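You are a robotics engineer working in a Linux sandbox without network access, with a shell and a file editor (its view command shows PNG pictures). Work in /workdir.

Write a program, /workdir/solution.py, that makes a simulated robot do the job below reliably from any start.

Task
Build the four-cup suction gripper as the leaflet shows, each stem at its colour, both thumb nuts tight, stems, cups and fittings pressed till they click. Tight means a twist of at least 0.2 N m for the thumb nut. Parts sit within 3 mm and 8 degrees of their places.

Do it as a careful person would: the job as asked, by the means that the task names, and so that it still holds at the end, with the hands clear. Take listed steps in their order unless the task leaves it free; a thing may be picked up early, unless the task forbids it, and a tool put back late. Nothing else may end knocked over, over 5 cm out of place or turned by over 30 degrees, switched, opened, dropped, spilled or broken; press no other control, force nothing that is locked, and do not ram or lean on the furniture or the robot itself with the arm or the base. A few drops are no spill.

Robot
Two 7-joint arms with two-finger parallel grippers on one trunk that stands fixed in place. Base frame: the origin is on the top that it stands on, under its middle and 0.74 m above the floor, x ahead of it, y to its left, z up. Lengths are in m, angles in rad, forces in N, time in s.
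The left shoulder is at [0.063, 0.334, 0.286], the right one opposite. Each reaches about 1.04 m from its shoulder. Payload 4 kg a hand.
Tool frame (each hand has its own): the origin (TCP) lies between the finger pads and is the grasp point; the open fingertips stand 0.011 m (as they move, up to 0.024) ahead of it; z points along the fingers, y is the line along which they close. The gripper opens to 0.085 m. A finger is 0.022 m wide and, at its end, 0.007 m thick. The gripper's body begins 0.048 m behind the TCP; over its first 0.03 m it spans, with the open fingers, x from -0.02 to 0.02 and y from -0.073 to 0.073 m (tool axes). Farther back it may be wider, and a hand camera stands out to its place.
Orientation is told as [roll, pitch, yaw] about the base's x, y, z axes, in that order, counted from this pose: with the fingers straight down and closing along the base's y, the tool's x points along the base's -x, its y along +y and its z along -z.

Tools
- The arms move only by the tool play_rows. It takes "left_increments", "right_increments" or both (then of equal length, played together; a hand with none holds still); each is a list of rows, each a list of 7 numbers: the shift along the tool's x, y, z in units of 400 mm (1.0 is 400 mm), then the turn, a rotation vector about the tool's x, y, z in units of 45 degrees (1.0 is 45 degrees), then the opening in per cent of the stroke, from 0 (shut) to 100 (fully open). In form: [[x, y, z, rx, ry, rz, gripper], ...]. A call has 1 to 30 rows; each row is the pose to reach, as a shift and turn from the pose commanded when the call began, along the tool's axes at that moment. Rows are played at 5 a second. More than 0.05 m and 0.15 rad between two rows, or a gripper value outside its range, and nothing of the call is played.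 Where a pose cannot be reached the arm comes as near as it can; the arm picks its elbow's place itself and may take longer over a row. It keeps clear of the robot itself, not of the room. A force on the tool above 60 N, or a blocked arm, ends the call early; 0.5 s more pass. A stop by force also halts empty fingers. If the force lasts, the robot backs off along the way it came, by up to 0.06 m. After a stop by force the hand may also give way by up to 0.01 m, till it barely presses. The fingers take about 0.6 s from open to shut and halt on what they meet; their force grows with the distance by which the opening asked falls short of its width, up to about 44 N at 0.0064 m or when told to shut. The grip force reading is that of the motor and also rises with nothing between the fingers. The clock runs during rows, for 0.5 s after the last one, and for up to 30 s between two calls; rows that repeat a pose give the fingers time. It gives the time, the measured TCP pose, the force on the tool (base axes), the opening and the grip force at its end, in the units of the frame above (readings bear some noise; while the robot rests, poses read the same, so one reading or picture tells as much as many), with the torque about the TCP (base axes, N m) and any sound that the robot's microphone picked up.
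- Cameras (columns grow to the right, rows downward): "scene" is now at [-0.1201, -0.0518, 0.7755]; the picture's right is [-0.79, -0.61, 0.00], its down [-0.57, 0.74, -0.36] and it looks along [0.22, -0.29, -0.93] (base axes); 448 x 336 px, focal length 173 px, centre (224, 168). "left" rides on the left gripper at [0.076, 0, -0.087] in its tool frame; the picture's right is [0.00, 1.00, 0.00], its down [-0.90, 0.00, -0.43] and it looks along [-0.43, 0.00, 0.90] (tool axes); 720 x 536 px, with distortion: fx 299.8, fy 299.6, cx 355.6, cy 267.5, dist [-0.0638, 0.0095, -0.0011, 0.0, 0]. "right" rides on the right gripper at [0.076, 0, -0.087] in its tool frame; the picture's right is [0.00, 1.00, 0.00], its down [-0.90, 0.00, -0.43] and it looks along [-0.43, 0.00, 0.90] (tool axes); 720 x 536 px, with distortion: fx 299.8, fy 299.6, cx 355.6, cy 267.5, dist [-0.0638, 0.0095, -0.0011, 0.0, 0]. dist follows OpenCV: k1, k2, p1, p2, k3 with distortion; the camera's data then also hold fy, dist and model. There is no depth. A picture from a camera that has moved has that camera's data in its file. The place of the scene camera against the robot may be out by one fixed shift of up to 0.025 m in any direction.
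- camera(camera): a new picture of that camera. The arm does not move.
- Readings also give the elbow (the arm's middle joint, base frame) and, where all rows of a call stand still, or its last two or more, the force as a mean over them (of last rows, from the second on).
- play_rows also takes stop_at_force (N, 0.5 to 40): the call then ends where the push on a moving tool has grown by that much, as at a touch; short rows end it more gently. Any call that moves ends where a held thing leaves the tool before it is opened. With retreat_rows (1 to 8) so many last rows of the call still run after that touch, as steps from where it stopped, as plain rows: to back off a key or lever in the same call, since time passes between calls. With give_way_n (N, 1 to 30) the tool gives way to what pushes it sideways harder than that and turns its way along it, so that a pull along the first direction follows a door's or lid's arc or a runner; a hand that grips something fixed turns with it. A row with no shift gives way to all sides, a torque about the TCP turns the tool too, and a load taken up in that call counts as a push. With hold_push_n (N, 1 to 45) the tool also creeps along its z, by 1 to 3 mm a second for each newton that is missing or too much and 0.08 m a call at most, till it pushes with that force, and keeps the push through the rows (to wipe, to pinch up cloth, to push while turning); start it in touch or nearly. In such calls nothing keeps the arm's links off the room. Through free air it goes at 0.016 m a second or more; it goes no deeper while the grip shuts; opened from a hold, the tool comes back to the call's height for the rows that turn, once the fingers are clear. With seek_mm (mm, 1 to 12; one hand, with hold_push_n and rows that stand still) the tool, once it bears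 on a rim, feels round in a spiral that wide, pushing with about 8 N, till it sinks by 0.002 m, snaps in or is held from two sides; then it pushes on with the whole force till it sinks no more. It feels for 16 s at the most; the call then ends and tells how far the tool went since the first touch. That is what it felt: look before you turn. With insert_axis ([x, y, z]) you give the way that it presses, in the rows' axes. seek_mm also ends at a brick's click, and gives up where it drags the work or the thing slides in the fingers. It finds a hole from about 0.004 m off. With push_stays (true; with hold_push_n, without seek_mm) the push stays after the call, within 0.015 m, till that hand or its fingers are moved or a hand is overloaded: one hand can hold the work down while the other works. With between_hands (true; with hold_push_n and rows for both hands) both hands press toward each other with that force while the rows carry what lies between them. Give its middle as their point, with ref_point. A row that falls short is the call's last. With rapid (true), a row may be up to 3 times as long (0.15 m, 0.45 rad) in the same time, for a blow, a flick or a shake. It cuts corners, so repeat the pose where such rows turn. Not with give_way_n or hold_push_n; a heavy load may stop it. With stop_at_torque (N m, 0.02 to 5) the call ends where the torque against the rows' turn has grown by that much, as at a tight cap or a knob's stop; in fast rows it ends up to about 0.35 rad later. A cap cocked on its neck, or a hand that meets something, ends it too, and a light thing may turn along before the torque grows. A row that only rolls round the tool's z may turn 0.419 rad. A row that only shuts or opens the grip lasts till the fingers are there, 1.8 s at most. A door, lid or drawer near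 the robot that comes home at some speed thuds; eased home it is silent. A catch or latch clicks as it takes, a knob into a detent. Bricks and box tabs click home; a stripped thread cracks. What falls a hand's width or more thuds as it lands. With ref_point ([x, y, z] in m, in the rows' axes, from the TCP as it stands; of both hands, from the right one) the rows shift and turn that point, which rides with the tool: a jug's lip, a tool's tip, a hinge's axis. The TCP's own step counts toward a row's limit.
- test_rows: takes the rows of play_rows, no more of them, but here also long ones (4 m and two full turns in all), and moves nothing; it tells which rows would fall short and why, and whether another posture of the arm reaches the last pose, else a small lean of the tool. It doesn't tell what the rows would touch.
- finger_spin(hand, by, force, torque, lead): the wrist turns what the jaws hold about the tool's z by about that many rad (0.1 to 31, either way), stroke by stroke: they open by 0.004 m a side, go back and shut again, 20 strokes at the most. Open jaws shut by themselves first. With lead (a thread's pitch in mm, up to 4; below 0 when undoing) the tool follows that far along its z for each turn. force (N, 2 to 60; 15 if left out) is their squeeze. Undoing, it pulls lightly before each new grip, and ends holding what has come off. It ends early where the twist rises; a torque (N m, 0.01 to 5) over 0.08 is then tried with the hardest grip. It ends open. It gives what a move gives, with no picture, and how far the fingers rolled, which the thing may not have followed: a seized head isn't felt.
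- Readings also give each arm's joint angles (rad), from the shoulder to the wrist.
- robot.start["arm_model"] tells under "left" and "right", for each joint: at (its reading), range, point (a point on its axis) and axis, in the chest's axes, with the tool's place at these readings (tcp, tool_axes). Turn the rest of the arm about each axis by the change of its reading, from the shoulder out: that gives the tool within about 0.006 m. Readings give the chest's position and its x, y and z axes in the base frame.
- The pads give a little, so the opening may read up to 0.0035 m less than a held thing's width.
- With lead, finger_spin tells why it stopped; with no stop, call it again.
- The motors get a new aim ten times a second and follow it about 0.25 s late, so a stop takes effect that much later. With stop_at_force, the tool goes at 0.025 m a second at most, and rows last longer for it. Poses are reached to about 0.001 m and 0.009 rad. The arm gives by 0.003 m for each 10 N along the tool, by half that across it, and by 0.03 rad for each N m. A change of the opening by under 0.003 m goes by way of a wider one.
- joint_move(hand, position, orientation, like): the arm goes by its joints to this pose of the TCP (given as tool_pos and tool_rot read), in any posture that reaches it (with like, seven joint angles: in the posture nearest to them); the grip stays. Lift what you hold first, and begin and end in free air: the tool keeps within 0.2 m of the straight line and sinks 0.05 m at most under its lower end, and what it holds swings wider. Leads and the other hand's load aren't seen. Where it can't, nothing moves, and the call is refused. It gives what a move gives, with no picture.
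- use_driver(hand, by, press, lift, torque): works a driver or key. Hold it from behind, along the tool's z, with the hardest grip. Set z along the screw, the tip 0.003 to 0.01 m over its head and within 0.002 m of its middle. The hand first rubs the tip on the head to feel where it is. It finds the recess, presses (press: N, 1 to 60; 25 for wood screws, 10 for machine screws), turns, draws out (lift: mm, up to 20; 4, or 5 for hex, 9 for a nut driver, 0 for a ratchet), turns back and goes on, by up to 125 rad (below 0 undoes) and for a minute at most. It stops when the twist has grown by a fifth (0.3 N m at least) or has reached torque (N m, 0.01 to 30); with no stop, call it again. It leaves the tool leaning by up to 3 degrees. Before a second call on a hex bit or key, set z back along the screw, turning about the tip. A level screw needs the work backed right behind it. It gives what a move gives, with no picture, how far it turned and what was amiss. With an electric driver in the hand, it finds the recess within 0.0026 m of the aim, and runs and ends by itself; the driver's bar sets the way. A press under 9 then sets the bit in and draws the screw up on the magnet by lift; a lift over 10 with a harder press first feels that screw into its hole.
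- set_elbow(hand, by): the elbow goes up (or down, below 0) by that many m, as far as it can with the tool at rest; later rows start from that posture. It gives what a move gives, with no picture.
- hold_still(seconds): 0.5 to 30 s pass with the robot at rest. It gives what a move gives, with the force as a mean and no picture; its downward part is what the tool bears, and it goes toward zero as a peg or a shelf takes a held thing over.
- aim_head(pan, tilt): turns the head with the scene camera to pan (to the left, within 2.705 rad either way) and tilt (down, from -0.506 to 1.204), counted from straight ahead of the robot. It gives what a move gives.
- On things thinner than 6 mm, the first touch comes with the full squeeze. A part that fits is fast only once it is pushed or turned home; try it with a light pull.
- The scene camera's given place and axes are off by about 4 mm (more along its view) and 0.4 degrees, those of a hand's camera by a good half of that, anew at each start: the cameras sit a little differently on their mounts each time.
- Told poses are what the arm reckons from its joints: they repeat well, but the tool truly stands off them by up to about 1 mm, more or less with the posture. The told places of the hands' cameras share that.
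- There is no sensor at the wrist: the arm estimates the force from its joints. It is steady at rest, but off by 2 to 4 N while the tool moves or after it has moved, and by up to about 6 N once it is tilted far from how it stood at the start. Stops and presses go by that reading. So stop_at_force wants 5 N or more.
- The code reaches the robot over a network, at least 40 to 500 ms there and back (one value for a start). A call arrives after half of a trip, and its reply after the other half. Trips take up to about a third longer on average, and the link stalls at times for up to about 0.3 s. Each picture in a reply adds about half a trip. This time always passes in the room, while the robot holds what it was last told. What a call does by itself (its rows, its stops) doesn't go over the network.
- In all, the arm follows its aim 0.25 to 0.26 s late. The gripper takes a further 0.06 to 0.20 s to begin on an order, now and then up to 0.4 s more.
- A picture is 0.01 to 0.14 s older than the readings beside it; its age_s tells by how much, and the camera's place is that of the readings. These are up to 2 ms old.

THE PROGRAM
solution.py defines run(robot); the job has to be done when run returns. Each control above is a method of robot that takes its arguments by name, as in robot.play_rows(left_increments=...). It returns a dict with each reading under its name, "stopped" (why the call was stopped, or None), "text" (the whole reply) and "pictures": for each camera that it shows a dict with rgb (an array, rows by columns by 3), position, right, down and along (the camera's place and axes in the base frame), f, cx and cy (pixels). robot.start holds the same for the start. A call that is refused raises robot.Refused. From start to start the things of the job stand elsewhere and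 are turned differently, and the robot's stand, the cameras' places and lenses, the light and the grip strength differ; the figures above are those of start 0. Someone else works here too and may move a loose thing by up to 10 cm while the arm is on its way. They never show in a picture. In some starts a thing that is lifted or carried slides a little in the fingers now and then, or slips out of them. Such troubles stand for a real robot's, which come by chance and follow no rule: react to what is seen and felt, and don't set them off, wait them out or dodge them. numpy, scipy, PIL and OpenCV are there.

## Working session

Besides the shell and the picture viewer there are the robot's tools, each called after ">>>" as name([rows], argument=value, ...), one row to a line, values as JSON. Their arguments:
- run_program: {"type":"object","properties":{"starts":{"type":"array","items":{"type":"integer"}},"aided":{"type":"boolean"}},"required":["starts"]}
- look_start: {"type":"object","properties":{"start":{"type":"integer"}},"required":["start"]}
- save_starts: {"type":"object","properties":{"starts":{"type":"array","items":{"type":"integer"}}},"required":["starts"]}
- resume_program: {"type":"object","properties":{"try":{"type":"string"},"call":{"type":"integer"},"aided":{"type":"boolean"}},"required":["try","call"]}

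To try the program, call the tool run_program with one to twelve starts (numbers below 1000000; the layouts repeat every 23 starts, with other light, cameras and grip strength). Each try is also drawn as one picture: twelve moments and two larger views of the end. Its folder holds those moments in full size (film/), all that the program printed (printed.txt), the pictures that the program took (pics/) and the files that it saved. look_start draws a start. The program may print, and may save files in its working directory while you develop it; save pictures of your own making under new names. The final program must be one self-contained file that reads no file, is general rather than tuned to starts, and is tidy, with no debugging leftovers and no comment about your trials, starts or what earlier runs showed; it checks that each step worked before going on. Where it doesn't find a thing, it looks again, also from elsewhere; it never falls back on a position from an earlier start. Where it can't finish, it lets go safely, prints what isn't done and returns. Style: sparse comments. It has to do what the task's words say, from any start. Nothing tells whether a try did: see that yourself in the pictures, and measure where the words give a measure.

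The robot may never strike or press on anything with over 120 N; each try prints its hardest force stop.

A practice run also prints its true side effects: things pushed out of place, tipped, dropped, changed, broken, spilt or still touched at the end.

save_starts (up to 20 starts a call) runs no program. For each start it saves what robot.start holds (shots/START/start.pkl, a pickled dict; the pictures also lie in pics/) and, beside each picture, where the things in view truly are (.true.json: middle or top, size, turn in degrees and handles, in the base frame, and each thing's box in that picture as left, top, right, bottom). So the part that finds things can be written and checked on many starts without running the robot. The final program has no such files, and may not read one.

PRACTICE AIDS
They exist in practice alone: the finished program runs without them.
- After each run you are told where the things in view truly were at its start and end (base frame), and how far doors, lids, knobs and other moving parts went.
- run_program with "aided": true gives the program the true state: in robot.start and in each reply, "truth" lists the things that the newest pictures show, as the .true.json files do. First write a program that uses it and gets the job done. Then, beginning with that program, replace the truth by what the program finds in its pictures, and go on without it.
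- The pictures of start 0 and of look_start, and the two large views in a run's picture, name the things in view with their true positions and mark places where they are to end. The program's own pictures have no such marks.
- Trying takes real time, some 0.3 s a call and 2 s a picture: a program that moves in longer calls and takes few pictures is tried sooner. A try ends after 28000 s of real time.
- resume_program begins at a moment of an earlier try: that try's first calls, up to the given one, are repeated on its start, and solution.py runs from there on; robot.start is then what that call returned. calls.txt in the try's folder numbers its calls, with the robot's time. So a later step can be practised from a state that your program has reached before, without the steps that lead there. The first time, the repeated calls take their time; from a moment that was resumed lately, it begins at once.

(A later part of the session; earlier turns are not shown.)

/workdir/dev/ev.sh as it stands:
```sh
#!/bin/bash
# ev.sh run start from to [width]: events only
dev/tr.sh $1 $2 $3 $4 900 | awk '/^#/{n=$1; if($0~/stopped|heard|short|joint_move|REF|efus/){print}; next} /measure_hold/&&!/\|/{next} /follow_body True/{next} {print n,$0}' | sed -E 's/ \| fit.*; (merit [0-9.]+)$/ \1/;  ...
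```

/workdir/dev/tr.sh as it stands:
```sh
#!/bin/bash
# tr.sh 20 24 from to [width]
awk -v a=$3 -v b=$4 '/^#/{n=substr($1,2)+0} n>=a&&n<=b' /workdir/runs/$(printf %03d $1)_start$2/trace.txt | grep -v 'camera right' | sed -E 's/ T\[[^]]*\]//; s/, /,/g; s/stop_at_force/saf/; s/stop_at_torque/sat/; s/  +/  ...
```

>>> run_program(starts=[53,54,55,56,57,58,59,60,61,62,63,64], aided=true)

```text
start 53: the program ran to its end; ended at 1160 s after 387 calls; force stops 0; side effects: none; picture: runs/025_start53/film.png
truly, at the start (base frame, m): gripper body middle [0.188, -0.321, 0.03], turned 88.0 degrees; filter plug middle [0.247, -0.725, 0.015], turned -90.0 degrees; filter plug middle [0.29, -0.695, 0.015], turned -90.0 degrees; filter plug middle [0.29, -0.545, 0.015], turned -90.0 degrees; filter plug middle [0.247, -0.515, 0.015], turned -90.0 degrees; gasket middle [0.196, -0.62, 0.022], turned 90.0 degrees; port plate middle [0.114, -0.62, 0.025], turned 90.0 degrees; thumb nut middle [0.248, -0.65, 0.016], turned -90.0 degrees; thumb nut middle [0.248, -0.59, 0.016], turned -90.0 degrees; hose coupler middle [0.267, -0.07, 0.031], turned 90.0 degrees; vacuum sensor middle [0.267, 0.0, 0.029], turned 90.0 degrees; brass silencer middle [0.267, 0.07, 0.033], turned 90.0 degrees; red cup stem middle [0.122, 0.03, 0.038], turned 90.0 degrees; yellow cup stem middle [0.122, -0.09, 0.038], turned 90.0 degrees; green cup stem middle [0.122, 0.09, 0.038], turned 90.0 degrees; blue cup stem middle [0.122, -0.03, 0.038], turned 90.0 degrees
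truly, at the end (base frame, m): gripper body middle [0.204, -0.307, 0.03], turned 88.0 degrees; gasket middle [0.204, -0.307, 0.036], turned 88.0 degrees; port plate middle [0.204, -0.307, 0.043], turned 88.0 degrees; thumb nut middle [0.203, -0.371, 0.056], turned -133.0 degrees; thumb nut middle [0.206, -0.243, 0.056], turned -114.0 degrees; hose coupler middle [0.201, -0.435, 0.046], turned 76.0 degrees; vacuum sensor middle [0.204, -0.307, 0.057], turned 82.0 degrees; brass silencer middle [0.208, -0.179, 0.047], turned 86.0 degrees; red cup stem middle [0.201, -0.403, 0.066], turned 84.0 degrees; yellow cup stem middle [0.203, -0.339, 0.066], turned 164.0 degrees; green cup stem middle [0.205, -0.275, 0.066], turned 150.0 degrees; blue cup stem middle [0.207, -0.211, 0.066], turned 95.0 degrees; bellows cup middle [0.201, -0.403, 0.102], turned -103.0 degrees; bellows cup middle [0.203, -0.339, 0.102], turned -110.0 degrees; bellows cup middle [0.205, -0.275, 0.102], turned -97.0 degrees; bellows cup middle [0.207, -0.211, 0.102], turned -82.0 degrees
#387 The gripper is built.

start 54: the program ran to its end; ended at 1443 s after 494 calls; force stops 0; side effects: none; picture: runs/025_start54/film.png
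truly, at the start (base frame, m): gripper body middle [0.208, -0.311, 0.03], turned 99.0 degrees; filter plug middle [0.247, -0.725, 0.015], turned -90.0 degrees; filter plug middle [0.29, -0.695, 0.015], turned -90.0 degrees; filter plug middle [0.29, -0.545, 0.015], turned -90.0 degrees; filter plug middle [0.247, -0.515, 0.015], turned -90.0 degrees; gasket middle [0.196, -0.62, 0.022], turned 90.0 degrees; port plate middle [0.114, -0.62, 0.025], turned 90.0 degrees; thumb nut middle [0.248, -0.65, 0.016], turned -90.0 degrees; thumb nut middle [0.248, -0.59, 0.016], turned -90.0 degrees; hose coupler middle [0.267, -0.07, 0.031], turned 90.0 degrees; vacuum sensor middle [0.267, 0.0, 0.029], turned 90.0 degrees; brass silencer middle [0.267, 0.07, 0.033], turned 90.0 degrees; red cup stem middle [0.122, 0.03, 0.038], turned 90.0 degrees; yellow cup stem middle [0.122, -0.09, 0.038], turned 90.0 degrees; green cup stem middle [0.122, 0.09, 0.038], turned 90.0 degrees; blue cup stem middle [0.122, -0.03, 0.038], turned 90.0 degrees
truly, at the end (base frame, m): gripper body middle [0.225, -0.313, 0.03], turned 97.0 degrees; gasket middle [0.226, -0.312, 0.037], turned 97.0 degrees; port plate middle [0.226, -0.312, 0.043], turned 97.0 degrees; thumb nut middle [0.233, -0.376, 0.056], turned -141.0 degrees; thumb nut middle [0.218, -0.249, 0.056], turned -100.0 degrees; hose coupler middle [0.241, -0.44, 0.046], turned 83.0 degrees; vacuum sensor middle [0.226, -0.312, 0.057], turned 100.0 degrees; brass silencer middle [0.21, -0.185, 0.047], turned 105.0 degrees; red cup stem middle [0.237, -0.408, 0.066], turned 87.0 degrees; yellow cup stem middle [0.229, -0.344, 0.066], turned -177.0 degrees; green cup stem middle [0.222, -0.28, 0.066], turned 164.0 degrees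; blue cup stem middle [0.215, -0.217, 0.066], turned 97.0 degrees; bellows cup middle [0.237, -0.408, 0.102], turned -104.0 degrees; bellows cup middle [0.229, -0.344, 0.102], turned -95.0 degrees; bellows cup middle [0.222, -0.28, 0.102], turned -88.0 degrees; bellows cup middle [0.215, -0.217, 0.102], turned -79.0 degrees
#171 thumb nut: it slipped out of the fingers; trying again
#185 thumb nut: it slipped out of the fingers; trying again
#216 thumb nut: it slipped out of the fingers; trying again
#428 something came loose: pressing the yellow stem again
#459 something came loose: pressing the green stem again
#494 The gripper is built.

start 55: the program ran to its end; ended at 1225 s after 397 calls; force stops 0; side effects: none; picture: runs/025_start55/film.png
truly, at the start (base frame, m): gripper body middle [0.216, -0.304, 0.03], turned 76.0 degrees; filter plug middle [0.224, -0.724, 0.015], turned -95.0 degrees; filter plug middle [0.269, -0.698, 0.015], turned -95.0 degrees; filter plug middle [0.282, -0.549, 0.015], turned -95.0 degrees; filter plug middle [0.242, -0.515, 0.015], turned -95.0 degrees; gasket middle [0.182, -0.615, 0.022], turned 85.0 degrees; port plate middle [0.1, -0.608, 0.025], turned 85.0 degrees; thumb nut middle [0.231, -0.65, 0.016], turned -95.0 degrees; thumb nut middle [0.236, -0.59, 0.016], turned -95.0 degrees; hose coupler middle [0.267, -0.07, 0.031], turned 90.0 degrees; vacuum sensor middle [0.267, 0.0, 0.029], turned 90.0 degrees; brass silencer middle [0.267, 0.07, 0.033], turned 90.0 degrees; red cup stem middle [0.122, 0.03, 0.038], turned 90.0 degrees; yellow cup stem middle [0.122, -0.09, 0.038], turned 90.0 degrees; green cup stem middle [0.122, 0.09, 0.038], turned 90.0 degrees; blue cup stem middle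 [0.122, -0.03, 0.038], turned 90.0 degrees
truly, at the end (base frame, m): gripper body middle [0.233, -0.302, 0.03], turned 77.0 degrees; gasket middle [0.233, -0.302, 0.037], turned 77.0 degrees; port plate middle [0.233, -0.302, 0.043], turned 77.0 degrees; thumb nut middle [0.218, -0.364, 0.056], turned -136.0 degrees; thumb nut middle [0.247, -0.239, 0.056], turned -125.0 degrees; hose coupler middle [0.204, -0.426, 0.046], turned 70.0 degrees; vacuum sensor middle [0.233, -0.302, 0.057], turned 71.0 degrees; brass silencer middle [0.262, -0.177, 0.047], turned 84.0 degrees; red cup stem middle [0.212, -0.395, 0.066], turned 65.0 degrees; yellow cup stem middle [0.226, -0.333, 0.066], turned 145.0 degrees; green cup stem middle [0.241, -0.271, 0.066], turned 141.0 degrees; blue cup stem middle [0.255, -0.208, 0.066], turned 84.0 degrees; bellows cup middle [0.212, -0.395, 0.102], turned -115.0 degrees; bellows cup middle [0.226, -0.333, 0.102], turned -116.0 degrees; bellows cup middle [0.241, -0.271, 0.102], turned -114.0 degrees; bellows cup middle [0.255, -0.208, 0.102], turned -101.0 degrees
#55 filter plug: it is not where it was; trying again
#397 The gripper is built.

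start 56: the program ran to its end; ended at 1464 s after 600 calls; force stops 0; side effects: none; picture: runs/025_start56/film.png
truly, at the start (base frame, m): gripper body middle [0.22, -0.304, 0.03], turned 86.0 degrees; filter plug middle [0.247, -0.725, 0.015], turned -90.0 degrees; filter plug middle [0.29, -0.695, 0.015], turned -90.0 degrees; filter plug middle [0.29, -0.545, 0.015], turned -90.0 degrees; filter plug middle [0.247, -0.515, 0.015], turned -90.0 degrees; gasket middle [0.196, -0.62, 0.022], turned 90.0 degrees; port plate middle [0.114, -0.62, 0.025], turned 90.0 degrees; thumb nut middle [0.248, -0.65, 0.016], turned -90.0 degrees; thumb nut middle [0.248, -0.59, 0.016], turned -90.0 degrees; bellows cup middle [0.194, -0.09, 0.025], turned -90.0 degrees; bellows cup middle [0.194, -0.03, 0.025], turned -90.0 degrees; bellows cup middle [0.194, 0.03, 0.025], turned -90.0 degrees; bellows cup middle [0.194, 0.09, 0.025], turned -90.0 degrees; parts board middle [0.202, -0.62, 0.01], turned 90.0 degrees
truly, at the end (base frame, m): gripper body middle [0.322, -0.309, 0.03], turned 90.0 degrees; gasket middle [0.196, -0.62, 0.022], turned 90.0 degrees; port plate middle [0.114, -0.62, 0.025], turned 90.0 degrees; hose coupler middle [0.267, -0.07, 0.031], turned 90.0 degrees; vacuum sensor middle [0.267, 0.0, 0.029], turned 90.0 degrees; brass silencer middle [0.267, 0.07, 0.033], turned 90.0 degrees; red cup stem middle [0.122, 0.03, 0.038], turned 90.0 degrees; green cup stem middle [0.122, 0.09, 0.038], turned 90.0 degrees; blue cup stem middle [0.122, -0.03, 0.038], turned 90.0 degrees; bellows cup middle [0.194, -0.09, 0.025], turned -90.0 degrees; bellows cup middle [0.194, -0.03, 0.025], turned -90.0 degrees; bellows cup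 middle [0.194, 0.03, 0.025], turned -90.0 degrees; bellows cup middle [0.194, 0.09, 0.025], turned -90.0 degrees; parts board middle [0.202, 0.0, 0.01], turned 90.0 degrees
#41 filter plug: it is not where it was; trying again
#74 filter plug: it is not where it was; trying again
#119 filter plug: it is not where it was; trying again
#158 filter plug: it is not where it was; trying again
#203 filter plug: it is not where it was; trying again
#246 filter plug: there is no room for the fingers; trying again
#293 filter plug: the fingers did not get hold of it; trying again
#342 filter plug: it is not where it was; trying again
#388 filter plug: it is not where it was; trying again
#433 filter plug: it is not where it was; trying again
#478 filter plug: it is not where it was; trying again
#521 filter plug: there is no room for the fingers; trying again
#559 filter plug: it is not where it was; trying again
#598 filter plug: it is not where it was; trying again
#599 Stopped: the filter plug could not be fitted. Not done: filter plugs, gasket, port plate, thumb nuts, fittings, stems, cups, putting the gripper back.

start 57: the program ran to its end; ended at 1250 s after 416 calls; force stops 0; side effects: none; picture: runs/025_start57/film.png
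truly, at the start (base frame, m): gripper body middle [0.219, -0.296, 0.03], turned 89.0 degrees; filter plug middle [0.219, -0.723, 0.015], turned -92.0 degrees; filter plug middle [0.263, -0.695, 0.015], turned -92.0 degrees; filter plug middle [0.269, -0.545, 0.015], turned -92.0 degrees; filter plug middle [0.227, -0.513, 0.015], turned -92.0 degrees; gasket middle [0.172, -0.616, 0.022], turned 88.0 degrees; port plate middle [0.09, -0.613, 0.025], turned 88.0 degrees; thumb nut middle [0.223, -0.648, 0.016], turned -92.0 degrees; thumb nut middle [0.225, -0.588, 0.016], turned -92.0 degrees; hose coupler middle [0.267, -0.07, 0.031], turned 90.0 degrees; vacuum sensor middle [0.267, 0.0, 0.029], turned 90.0 degrees; brass silencer middle [0.267, 0.07, 0.033], turned 90.0 degrees; red cup stem middle [0.122, 0.03, 0.038], turned 90.0 degrees; yellow cup stem middle [0.122, -0.09, 0.038], turned 90.0 degrees; green cup stem middle [0.122, 0.09, 0.038], turned 90.0 degrees; blue cup stem middle [0.122, -0.03, 0.038], turned 90.0 degrees
truly, at the end (base frame, m): gripper body middle [0.237, -0.306, 0.03], turned 90.0 degrees; gasket middle [0.237, -0.305, 0.037], turned 90.0 degrees; port plate middle [0.237, -0.305, 0.043], turned 90.0 degrees; thumb nut middle [0.237, -0.37, 0.056], turned -126.0 degrees; thumb nut middle [0.237, -0.242, 0.056], turned -118.0 degrees; hose coupler middle [0.237, -0.434, 0.046], turned 83.0 degrees; vacuum sensor middle [0.237, -0.305, 0.057], turned 93.0 degrees; brass silencer middle [0.237, -0.178, 0.047], turned 91.0 degrees; red cup stem middle [0.237, -0.401, 0.066], turned 75.0 degrees; yellow cup stem middle [0.237, -0.337, 0.066], turned 162.0 degrees; green cup stem middle [0.237, -0.273, 0.066], turned 149.0 degrees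; blue cup stem middle [0.237, -0.209, 0.066], turned 97.0 degrees; bellows cup middle [0.237, -0.401, 0.102], turned -108.0 degrees; bellows cup middle [0.237, -0.337, 0.102], turned -110.0 degrees; bellows cup middle [0.237, -0.273, 0.102], turned -103.0 degrees; bellows cup middle [0.237, -0.209, 0.102], turned -78.0 degrees
#416 The gripper is built.

start 58: the program ran to its end; ended at 449 s after 175 calls; force stops 0; side effects: none; picture: runs/025_start58/film.png
truly, at the start (base frame, m): gripper body middle [0.183, -0.298, 0.03], turned 95.0 degrees; filter plug middle [0.247, -0.725, 0.015], turned -90.0 degrees; filter plug middle [0.29, -0.695, 0.015], turned -90.0 degrees; filter plug middle [0.29, -0.545, 0.015], turned -90.0 degrees; filter plug middle [0.247, -0.515, 0.015], turned -90.0 degrees; gasket middle [0.196, -0.62, 0.022], turned 90.0 degrees; port plate middle [0.114, -0.62, 0.025], turned 90.0 degrees; thumb nut middle [0.248, -0.65, 0.016], turned -90.0 degrees; thumb nut middle [0.248, -0.59, 0.016], turned -90.0 degrees; hose coupler middle [0.275, -0.055, 0.031], turned 95.0 degrees; vacuum sensor middle [0.269, 0.015, 0.029], turned 95.0 degrees; brass silencer middle [0.262, 0.084, 0.033], turned 95.0 degrees; red cup stem middle [0.121, 0.031, 0.038], turned 95.0 degrees; yellow cup stem middle [0.133, -0.089, 0.038], turned 95.0 degrees; green cup stem middle [0.116, 0.09, 0.038], turned 95.0 degrees; blue cup stem middle [0.127, -0.029, 0.038], turned 95.0 degrees
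truly, at the end (base frame, m): gripper body middle [0.318, -0.303, 0.03], turned 90.0 degrees; filter plug middle [0.247, -0.725, 0.015], turned -90.0 degrees; filter plug middle [0.29, -0.695, 0.015], turned -90.0 degrees; filter plug middle [0.29, -0.545, 0.015], turned -90.0 degrees; filter plug middle [0.278, -0.424, 0.016], turned -74.0 degrees; gasket middle [0.196, -0.62, 0.022], turned 90.0 degrees; port plate middle [0.114, -0.62, 0.025], turned 90.0 degrees; thumb nut middle [0.248, -0.65, 0.016], turned -90.0 degrees; thumb nut middle [0.248, -0.59, 0.016], turned -90.0 degrees; hose coupler middle [0.275, -0.055, 0.031], turned 95.0 degrees; vacuum sensor middle [0.269, 0.015, 0.029], turned 95.0 degrees; brass silencer middle [0.262, 0.084, 0.033], turned 95.0 degrees; red cup stem middle [0.121, 0.031, 0.038], turned 95.0 degrees; yellow cup stem middle [0.133, -0.089, 0.038], turned 95.0 degrees; green cup stem middle [0.116, 0.09, 0.038], turned 95.0 degrees; blue cup stem middle [0.127, -0.029, 0.038], turned 95.0 degrees
#46 filter plug: it slipped out of the fingers; trying again
#56 filter plug: it is not in its pocket; trying again
#71 filter plug: it is not in its pocket; trying again
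#78 filter plug: there is no room for the fingers; trying again
#90 filter plug: there is no room for the fingers; trying again
#102 filter plug: there is no room for the fingers; trying again
#108 filter plug: there is no room for the fingers; trying again
#120 filter plug: there is no room for the fingers; trying again
#126 filter plug: there is no room for the fingers; trying again
#138 filter plug: there is no room for the fingers; trying again
#144 filter plug: there is no room for the fingers; trying again
#156 filter plug: there is no room for the fingers; trying again
#162 filter plug: there is no room for the fingers; trying again
#174 filter plug: there is no room for the fingers; trying again
#174 Stopped: the filter plug could not be fitted. Not done: filter plugs, gasket, port plate, thumb nuts, fittings, stems, cups, putting the gripper back.

start 59: the program ran to its end; ended at 1242 s after 399 calls; force stops 0; side effects: none; picture: runs/025_start59/film.png
truly, at the start (base frame, m): gripper body middle [0.211, -0.315, 0.03], turned 99.0 degrees; filter plug middle [0.284, -0.689, 0.015], turned -88.0 degrees; filter plug middle [0.279, -0.539, 0.015], turned -88.0 degrees; gasket middle [0.188, -0.617, 0.022], turned 92.0 degrees; port plate middle [0.106, -0.62, 0.025], turned 92.0 degrees; vacuum sensor middle [0.269, 0.011, 0.029], turned 90.0 degrees; brass silencer middle [0.269, 0.081, 0.033], turned 90.0 degrees; green cup stem middle [0.124, 0.1, 0.038], turned 90.0 degrees; bellows cup middle [0.196, -0.079, 0.025], turned -90.0 degrees; bellows cup middle [0.196, -0.019, 0.025], turned -90.0 degrees; bellows cup middle [0.196, 0.041, 0.025], turned -90.0 degrees; bellows cup middle [0.196, 0.101, 0.025], turned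 -90.0 degrees; parts board middle [0.194, -0.617, 0.01], turned 92.0 degrees
truly, at the end (base frame, m): gripper body middle [0.228, -0.306, 0.03], turned 97.0 degrees; gasket middle [0.228, -0.306, 0.037], turned 97.0 degrees; port plate middle [0.229, -0.306, 0.043], turned 97.0 degrees; thumb nut middle [0.236, -0.37, 0.056], turned -114.0 degrees; thumb nut middle [0.22, -0.243, 0.056], turned -99.0 degrees; hose coupler middle [0.244, -0.433, 0.046], turned 86.0 degrees; vacuum sensor middle [0.229, -0.306, 0.057], turned 92.0 degrees; brass silencer middle [0.212, -0.179, 0.047], turned 104.0 degrees; red cup stem middle [0.24, -0.401, 0.066], turned 94.0 degrees; yellow cup stem middle [0.233, -0.337, 0.066], turned 170.0 degrees; green cup stem middle [0.225, -0.274, 0.066], turned 164.0 degrees; blue cup stem middle [0.217, -0.21, 0.066], turned 103.0 degrees; bellows cup middle [0.24, -0.401, 0.102], turned -93.0 degrees; bellows cup middle [0.233, -0.337, 0.102], turned -104.0 degrees; bellows cup middle [0.225, -0.274, 0.102], turned -96.0 degrees; bellows cup middle [0.217, -0.21, 0.102], turned -84.0 degrees
#343 something came loose: pressing the yellow stem again
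#399 The gripper is built.

start 60: the program ran to its end; ended at 1218 s after 416 calls; force stops 0; side effects: none; picture: runs/025_start60/film.png
truly, at the start (base frame, m): gripper body middle [0.194, -0.322, 0.03], turned 100.0 degrees; filter plug middle [0.247, -0.725, 0.015], turned -90.0 degrees; filter plug middle [0.29, -0.695, 0.015], turned -90.0 degrees; filter plug middle [0.29, -0.545, 0.015], turned -90.0 degrees; filter plug middle [0.247, -0.515, 0.015], turned -90.0 degrees; gasket middle [0.196, -0.62, 0.022], turned 90.0 degrees; port plate middle [0.114, -0.62, 0.025], turned 90.0 degrees; thumb nut middle [0.248, -0.65, 0.016], turned -90.0 degrees; thumb nut middle [0.248, -0.59, 0.016], turned -90.0 degrees; hose coupler middle [0.267, -0.07, 0.031], turned 90.0 degrees; vacuum sensor middle [0.267, 0.0, 0.029], turned 90.0 degrees; brass silencer middle [0.267, 0.07, 0.033], turned 90.0 degrees; red cup stem middle [0.122, 0.03, 0.038], turned 90.0 degrees; yellow cup stem middle [0.122, -0.09, 0.038], turned 90.0 degrees; green cup stem middle [0.122, 0.09, 0.038], turned 90.0 degrees; blue cup stem middle [0.122, -0.03, 0.038], turned 90.0 degrees
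truly, at the end (base frame, m): gripper body middle [0.21, -0.316, 0.03], turned 98.0 degrees; gasket middle [0.21, -0.316, 0.037], turned 98.0 degrees; port plate middle [0.21, -0.316, 0.043], turned 98.0 degrees; thumb nut middle [0.219, -0.379, 0.056], turned -109.0 degrees; thumb nut middle [0.201, -0.252, 0.056], turned -110.0 degrees; hose coupler middle [0.229, -0.442, 0.046], turned 87.0 degrees; vacuum sensor middle [0.21, -0.316, 0.057], turned 102.0 degrees; brass silencer middle [0.192, -0.189, 0.047], turned 102.0 degrees; red cup stem middle [0.223, -0.411, 0.066], turned 96.0 degrees; yellow cup stem middle [0.214, -0.348, 0.066], turned 170.0 degrees; green cup stem middle [0.205, -0.284, 0.066], turned 171.0 degrees; blue cup stem middle [0.196, -0.221, 0.066], turned 102.0 degrees; bellows cup middle [0.223, -0.411, 0.102], turned -101.0 degrees; bellows cup middle [0.214, -0.348, 0.102], turned -89.0 degrees; bellows cup middle [0.205, -0.284, 0.102], turned -89.0 degrees; bellows cup middle [0.196, -0.221, 0.102], turned -70.0 degrees
#171 thumb nut: it slipped out of the fingers; trying again
#186 thumb nut: it slipped out of the fingers; trying again
#416 The gripper is built.

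start 61: the program did not end by itself; ended at 84 s after 25 calls; force stops 0; side effects: none; picture: runs/025_start61/film.png
truly, at the start (base frame, m): gripper body middle [0.215, -0.313, 0.03], turned 87.0 degrees; filter plug middle [0.239, -0.722, 0.015], turned -91.0 degrees; filter plug middle [0.283, -0.693, 0.015], turned -91.0 degrees; filter plug middle [0.286, -0.543, 0.015], turned -91.0 degrees; filter plug middle [0.243, -0.512, 0.015], turned -91.0 degrees; gasket middle [0.19, -0.616, 0.022], turned 89.0 degrees; port plate middle [0.108, -0.615, 0.025], turned 89.0 degrees; thumb nut middle [0.242, -0.647, 0.016], turned -91.0 degrees; thumb nut middle [0.243, -0.587, 0.016], turned -91.0 degrees; hose coupler middle [0.274, -0.07, 0.031], turned 92.0 degrees; vacuum sensor middle [0.271, 0.0, 0.029], turned 92.0 degrees; brass silencer middle [0.268, 0.07, 0.033], turned 92.0 degrees; red cup stem middle [0.125, 0.023, 0.038], turned 92.0 degrees; yellow cup stem middle [0.13, -0.096, 0.038], turned 92.0 degrees; green cup stem middle [0.122, 0.083, 0.038], turned 92.0 degrees; blue cup stem middle [0.127, -0.036, 0.038], turned 92.0 degrees
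truly, at the end (base frame, m): gripper body middle [0.215, -0.313, 0.03], turned 87.0 degrees; filter plug middle [0.239, -0.722, 0.015], turned -91.0 degrees; filter plug middle [0.283, -0.693, 0.015], turned -91.0 degrees; filter plug middle [0.286, -0.543, 0.015], turned -91.0 degrees; filter plug middle [0.243, -0.512, 0.015], turned -91.0 degrees; gasket middle [0.19, -0.616, 0.022], turned 89.0 degrees; port plate middle [0.108, -0.615, 0.025], turned 89.0 degrees; thumb nut middle [0.242, -0.647, 0.016], turned -91.0 degrees; thumb nut middle [0.243, -0.587, 0.016], turned -91.0 degrees; hose coupler middle [0.274, -0.07, 0.031], turned 92.0 degrees; vacuum sensor middle [0.271, 0.0, 0.029], turned 92.0 degrees; brass silencer middle [0.268, 0.07, 0.033], turned 92.0 degrees; red cup stem middle [0.125, 0.023, 0.038], turned 92.0 degrees; yellow cup stem middle [0.13, -0.096, 0.038], turned 92.0 degrees; green cup stem middle [0.122, 0.083, 0.038], turned 92.0 degrees; blue cup stem middle [0.127, -0.036, 0.038], turned 92.0 degrees

start 62: the program ran to its end; ended at 1235 s after 416 calls; force stops 0; side effects: none; picture: runs/025_start62/film.png
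truly, at the start (base frame, m): gripper body middle [0.184, -0.297, 0.03], turned 94.0 degrees; filter plug middle [0.223, -0.723, 0.015], turned -92.0 degrees; filter plug middle [0.267, -0.695, 0.015], turned -92.0 degrees; filter plug middle [0.274, -0.545, 0.015], turned -92.0 degrees; filter plug middle [0.232, -0.513, 0.015], turned -92.0 degrees; gasket middle [0.177, -0.616, 0.022], turned 88.0 degrees; port plate middle [0.095, -0.612, 0.025], turned 88.0 degrees; thumb nut middle [0.227, -0.648, 0.016], turned -92.0 degrees; thumb nut middle [0.23, -0.588, 0.016], turned -92.0 degrees; hose coupler middle [0.267, -0.07, 0.031], turned 90.0 degrees; vacuum sensor middle [0.267, 0.0, 0.029], turned 90.0 degrees; brass silencer middle [0.267, 0.07, 0.033], turned 90.0 degrees; red cup stem middle [0.122, 0.03, 0.038], turned 90.0 degrees; yellow cup stem middle [0.122, -0.09, 0.038], turned 90.0 degrees; green cup stem middle [0.122, 0.09, 0.038], turned 90.0 degrees; blue cup stem middle [0.122, -0.03, 0.038], turned 90.0 degrees
truly, at the end (base frame, m): gripper body middle [0.196, -0.308, 0.03], turned 93.0 degrees; gasket middle [0.197, -0.308, 0.037], turned 93.0 degrees; port plate middle [0.197, -0.308, 0.043], turned 93.0 degrees; thumb nut middle [0.2, -0.372, 0.056], turned -124.0 degrees; thumb nut middle [0.193, -0.244, 0.056], turned -108.0 degrees; hose coupler middle [0.203, -0.436, 0.046], turned 82.0 degrees; vacuum sensor middle [0.197, -0.308, 0.057], turned 90.0 degrees; brass silencer middle [0.19, -0.181, 0.047], turned 92.0 degrees; red cup stem middle [0.202, -0.404, 0.066], turned 86.0 degrees; yellow cup stem middle [0.199, -0.34, 0.066], turned 161.0 degrees; green cup stem middle [0.195, -0.276, 0.066], turned 163.0 degrees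; blue cup stem middle [0.192, -0.212, 0.066], turned 97.0 degrees; bellows cup middle [0.202, -0.404, 0.102], turned -101.0 degrees; bellows cup middle [0.199, -0.34, 0.102], turned -91.0 degrees; bellows cup middle [0.195, -0.276, 0.102], turned -94.0 degrees; bellows cup middle [0.192, -0.212, 0.102], turned -90.0 degrees
#351 something came loose: pressing the yellow stem again
#381 something came loose: pressing the green stem again
#416 The gripper is built.

start 63: the program ran to its end; ended at 1464 s after 460 calls; force stops 0; side effects: none; picture: runs/025_start63/film.png
truly, at the start (base frame, m): gripper body middle [0.213, -0.32, 0.03], turned 102.0 degrees; filter plug middle [0.247, -0.725, 0.015], turned -90.0 degrees; filter plug middle [0.29, -0.695, 0.015], turned -90.0 degrees; filter plug middle [0.29, -0.545, 0.015], turned -90.0 degrees; filter plug middle [0.247, -0.515, 0.015], turned -90.0 degrees; gasket middle [0.196, -0.62, 0.022], turned 90.0 degrees; port plate middle [0.114, -0.62, 0.025], turned 90.0 degrees; thumb nut middle [0.248, -0.65, 0.016], turned -90.0 degrees; thumb nut middle [0.248, -0.59, 0.016], turned -90.0 degrees; hose coupler middle [0.278, -0.066, 0.031], turned 94.0 degrees; vacuum sensor middle [0.273, 0.004, 0.029], turned 94.0 degrees; brass silencer middle [0.268, 0.074, 0.033], turned 94.0 degrees; red cup stem middle [0.126, 0.023, 0.038], turned 94.0 degrees; yellow cup stem middle [0.135, -0.097, 0.038], turned 94.0 degrees; green cup stem middle [0.122, 0.083, 0.038], turned 94.0 degrees; blue cup stem middle [0.131, -0.037, 0.038], turned 94.0 degrees
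truly, at the end (base frame, m): gripper body middle [0.23, -0.314, 0.03], turned 100.0 degrees; gasket middle [0.23, -0.314, 0.037], turned 100.0 degrees; port plate middle [0.23, -0.314, 0.043], turned 100.0 degrees; thumb nut middle [0.242, -0.377, 0.056], turned -116.0 degrees; thumb nut middle [0.219, -0.251, 0.056], turned -103.0 degrees; hose coupler middle [0.253, -0.44, 0.046], turned 98.0 degrees; vacuum sensor middle [0.23, -0.314, 0.057], turned 95.0 degrees; brass silencer middle [0.207, -0.188, 0.047], turned 62.0 degrees; red cup stem middle [0.247, -0.408, 0.066], turned 104.0 degrees; yellow cup stem middle [0.236, -0.345, 0.066], turned 179.0 degrees; green cup stem middle [0.225, -0.282, 0.066], turned 175.0 degrees; blue cup stem middle [0.214, -0.219, 0.066], turned 106.0 degrees; bellows cup middle [0.247, -0.408, 0.102], turned -96.0 degrees; bellows cup middle [0.236, -0.345, 0.102], turned -95.0 degrees; bellows cup middle [0.225, -0.282, 0.102], turned -87.0 degrees; bellows cup middle [0.214, -0.219, 0.102], turned -76.0 degrees
#74 filter plug: it slipped out of the fingers; trying again
#103 filter plug: it slipped out of the fingers; trying again
#264 brass silencer: it slipped out of the fingers; trying again
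#460 The gripper is built.

start 64: the program ran to its end; ended at 1225 s after 388 calls; force stops 0; side effects: none; picture: runs/025_start64/film.png
truly, at the start (base frame, m): gripper body middle [0.213, -0.296, 0.03], turned 96.0 degrees; filter plug middle [0.239, -0.721, 0.015], turned -93.0 degrees; filter plug middle [0.283, -0.694, 0.015], turned -93.0 degrees; filter plug middle [0.292, -0.544, 0.015], turned -93.0 degrees; filter plug middle [0.251, -0.512, 0.015], turned -93.0 degrees; gasket middle [0.194, -0.614, 0.022], turned 87.0 degrees; port plate middle [0.112, -0.609, 0.025], turned 87.0 degrees; thumb nut middle [0.244, -0.647, 0.016], turned -93.0 degrees; thumb nut middle [0.247, -0.587, 0.016], turned -93.0 degrees; hose coupler middle [0.27, -0.069, 0.031], turned 85.0 degrees; vacuum sensor middle [0.276, 0.001, 0.029], turned 85.0 degrees; brass silencer middle [0.282, 0.07, 0.033], turned 85.0 degrees; red cup stem middle [0.134, 0.043, 0.038], turned 85.0 degrees; yellow cup stem middle [0.123, -0.076, 0.038], turned 85.0 degrees; green cup stem middle [0.139, 0.103, 0.038], turned 85.0 degrees; blue cup stem middle [0.129, -0.016, 0.038], turned 85.0 degrees
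truly, at the end (base frame, m): gripper body middle [0.229, -0.304, 0.03], turned 96.0 degrees; gasket middle [0.23, -0.304, 0.037], turned 95.0 degrees; port plate middle [0.23, -0.304, 0.043], turned 96.0 degrees; thumb nut middle [0.236, -0.368, 0.056], turned -120.0 degrees; thumb nut middle [0.223, -0.241, 0.056], turned -110.0 degrees; hose coupler middle [0.242, -0.432, 0.046], turned 75.0 degrees; vacuum sensor middle [0.23, -0.304, 0.057], turned 90.0 degrees; brass silencer middle [0.217, -0.177, 0.047], turned 99.0 degrees; red cup stem middle [0.24, -0.399, 0.066], turned 83.0 degrees; yellow cup stem middle [0.233, -0.336, 0.066], turned 160.0 degrees; green cup stem middle [0.227, -0.272, 0.066], turned 159.0 degrees; blue cup stem middle [0.22, -0.208, 0.066], turned 85.0 degrees; bellows cup middle [0.24, -0.399, 0.102], turned -97.0 degrees; bellows cup middle [0.233, -0.336, 0.102], turned -98.0 degrees; bellows cup middle [0.227, -0.272, 0.102], turned -97.0 degrees; bellows cup middle [0.22, -0.208, 0.102], turned -87.0 degrees
#388 The gripper is built.
```

```bash
cd /workdir; ls runs/025_start61; cat runs/025_start61/printed.txt | tail; tail -3 runs/025_start61/calls.txt | cut -c1-300; tail -8 runs/025_start61/trace.txt | cut -c1-200; echo; dev/ev.sh 25 56 36 120 200 | head -60
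```

```text
calls.txt
eye_right.pkl
film
film.png
log.pkl
my
pics
printed.txt
solution.py
trace.txt
world.pkl
23 80.2 s camera
24 83.7 s play_rows
25 83.8 s camera
   find body 5s [(0.56, [215, -314, 0], 0), (0.32, [218, -250, 0], 0), (0.24, [214, -333, 0], 0), (0.23, [216, -295, 0], 0), (0.23, [217, -278, 0], 0)]
   find_body [215.1, -313.9, 0.0] tilt 0 ax [0.0, 0.0, 1.0] yaw 87.4 | 
#20 76.4 r   p[239.1, -0.2, 159.8] r[0.0, -0.005, -1.407] F[-0.7, -1.1, -0.4] T[0.18, -0.15, -0.07] o0.0851 g0.0 
#21 camera right 
#22 80.0 r   p[239.2, -0.2, 159.9] r[-0.002, 0.002, -2.499] F[0.6, 1.0, 0.8] T[-0.2, 0.02, 0.07] o0.0851 g0.2 
#23 camera right 
#24 83.7 r   p[239.5, 0.2, 159.8] r[-0.003, 0.0, 2.682] F[-0.4, -1.1, -1.0] T[0.14, -0.17, -0.04] o0.0851 g0.0 
#25 camera right 

#38  find body 5s [(0.51,[322,-309,0],0),(0.33,[321,-181,0],0),(0.23,[323,-117,0],0),(0.21,[321,-271,0],0),(0.17,[322,-155,0],0)]
#38  find_body [321.5,-308.9,0.0] tilt 0 ax [0.0,0.0,1.0] yaw 90.2 | 
#38  install ======== filter plug 96
#38  grasp [247.1,-514.9,38.6] tilt 180 ax [0.0,0.0,-1.0] yaw -176.2 18
#40  confirm [247.1,-514.9,8.0] tilt 0 ax [0.0,0.0,1.0] yaw -146.2 merit 0.22
#40  !! filter plug: it is not where it was; trying again
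#47  spot 
#47  find filter plug 3s [(0.27,[283,-452,25],86),(0.15,[305,-441,34],15)]
#53  spot 
#53  find filter plug 3s [(0.46,[247,-515,8],2),(0.32,[286,-449,19],83)]
#59  pocket_filled -96 False | 
#59  pocket_filled -32 False | 
#59  pocket_filled 32 False | 
#59  pocket_filled 96 False | 
#59  spot 
#59  find filter plug 3s [(0.2,[364,-253,6],12),(0.19,[364,-256,37],86),(0.19,[358,-240,13],77)]
#65  spot 
#65  find filter plug 3s [(0.53,[305,-653,14],87),(0.46,[306,-585,13],86),(0.4,[305,-624,11],87),(0.32,[306,-610,11],87)]
#71  spot 
#71  find filter plug 2s [(0.42,[321,-578,10],78),(0.3,[307,-667,12],99),(0.24,[307,-595,13],102)]
#71  settle [305.3,-652.8,14.4] tilt 87 ax [1.0,-0.0,0.05] yaw 0.4 standing False | 
#71  grasp [318.7,-652.8,34.2] tilt 173 ax [-0.12,0.0,-0.99] yaw 179.8 18.0
#73  confirm [305.3,-652.8,14.4] tilt 87 ax [1.0,-0.0,0.05] yaw 0.4 merit 0.07
#73  !! filter plug: it is not where it was; trying again
#80  spot 
#80  find filter plug 3s [(0.51,[349,-443,14],93)]
#86  spot 
#86  find filter plug 3s [(0.46,[247,-515,22],177),(0.35,[286,-443,13],83)]
#92  spot 
#92  find filter plug 3s [(0.52,[305,-651,13],88),(0.51,[320,-584,13],94),(0.5,[305,-635,15],87),(0.5,[305,-609,15],86),(0.37,[305,-666,10],88)]
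#98  pocket_filled -96 False | 
#98  pocket_filled -32 False | 
#98  pocket_filled 32 False | 
#98  pocket_filled 96 False | 
#98  spot 
#98  find filter plug 3s [(0.22,[364,-253,6],12),(0.17,[358,-256,32],165)]
#104  spot 
#104  find filter plug 3s [(0.49,[320,-43,14],92),(0.46,[320,-15,15],92),(0.35,[306,35,12],88),(0.24,[306,22,10],88)]
#110  spot 
#110  find filter plug 3s [(0.44,[306,23,12],87),(0.42,[305,-14,14],86),(0.41,[306,47,12],88)]
#116  spot 
#116  find filter plug 2s [(0.24,[364,-393,7],7),(0.17,[366,-378,21],170)]
#116  settle [362.8,-443.6,13.6] tilt 87 ax [-1.0,0.03,0.05] yaw 178.4 standing False | 
#116  grasp [372.4,-443.9,32.8] tilt 167 ax [-0.22,0.01,-0.98] yaw 178.0 18.0
#118  confirm [362.8,-443.6,13.6] tilt 87 ax [-1.0,0.03,0.05] yaw 178.4 merit 0.11
#118  !! filter plug: it is not where it was; trying again
```

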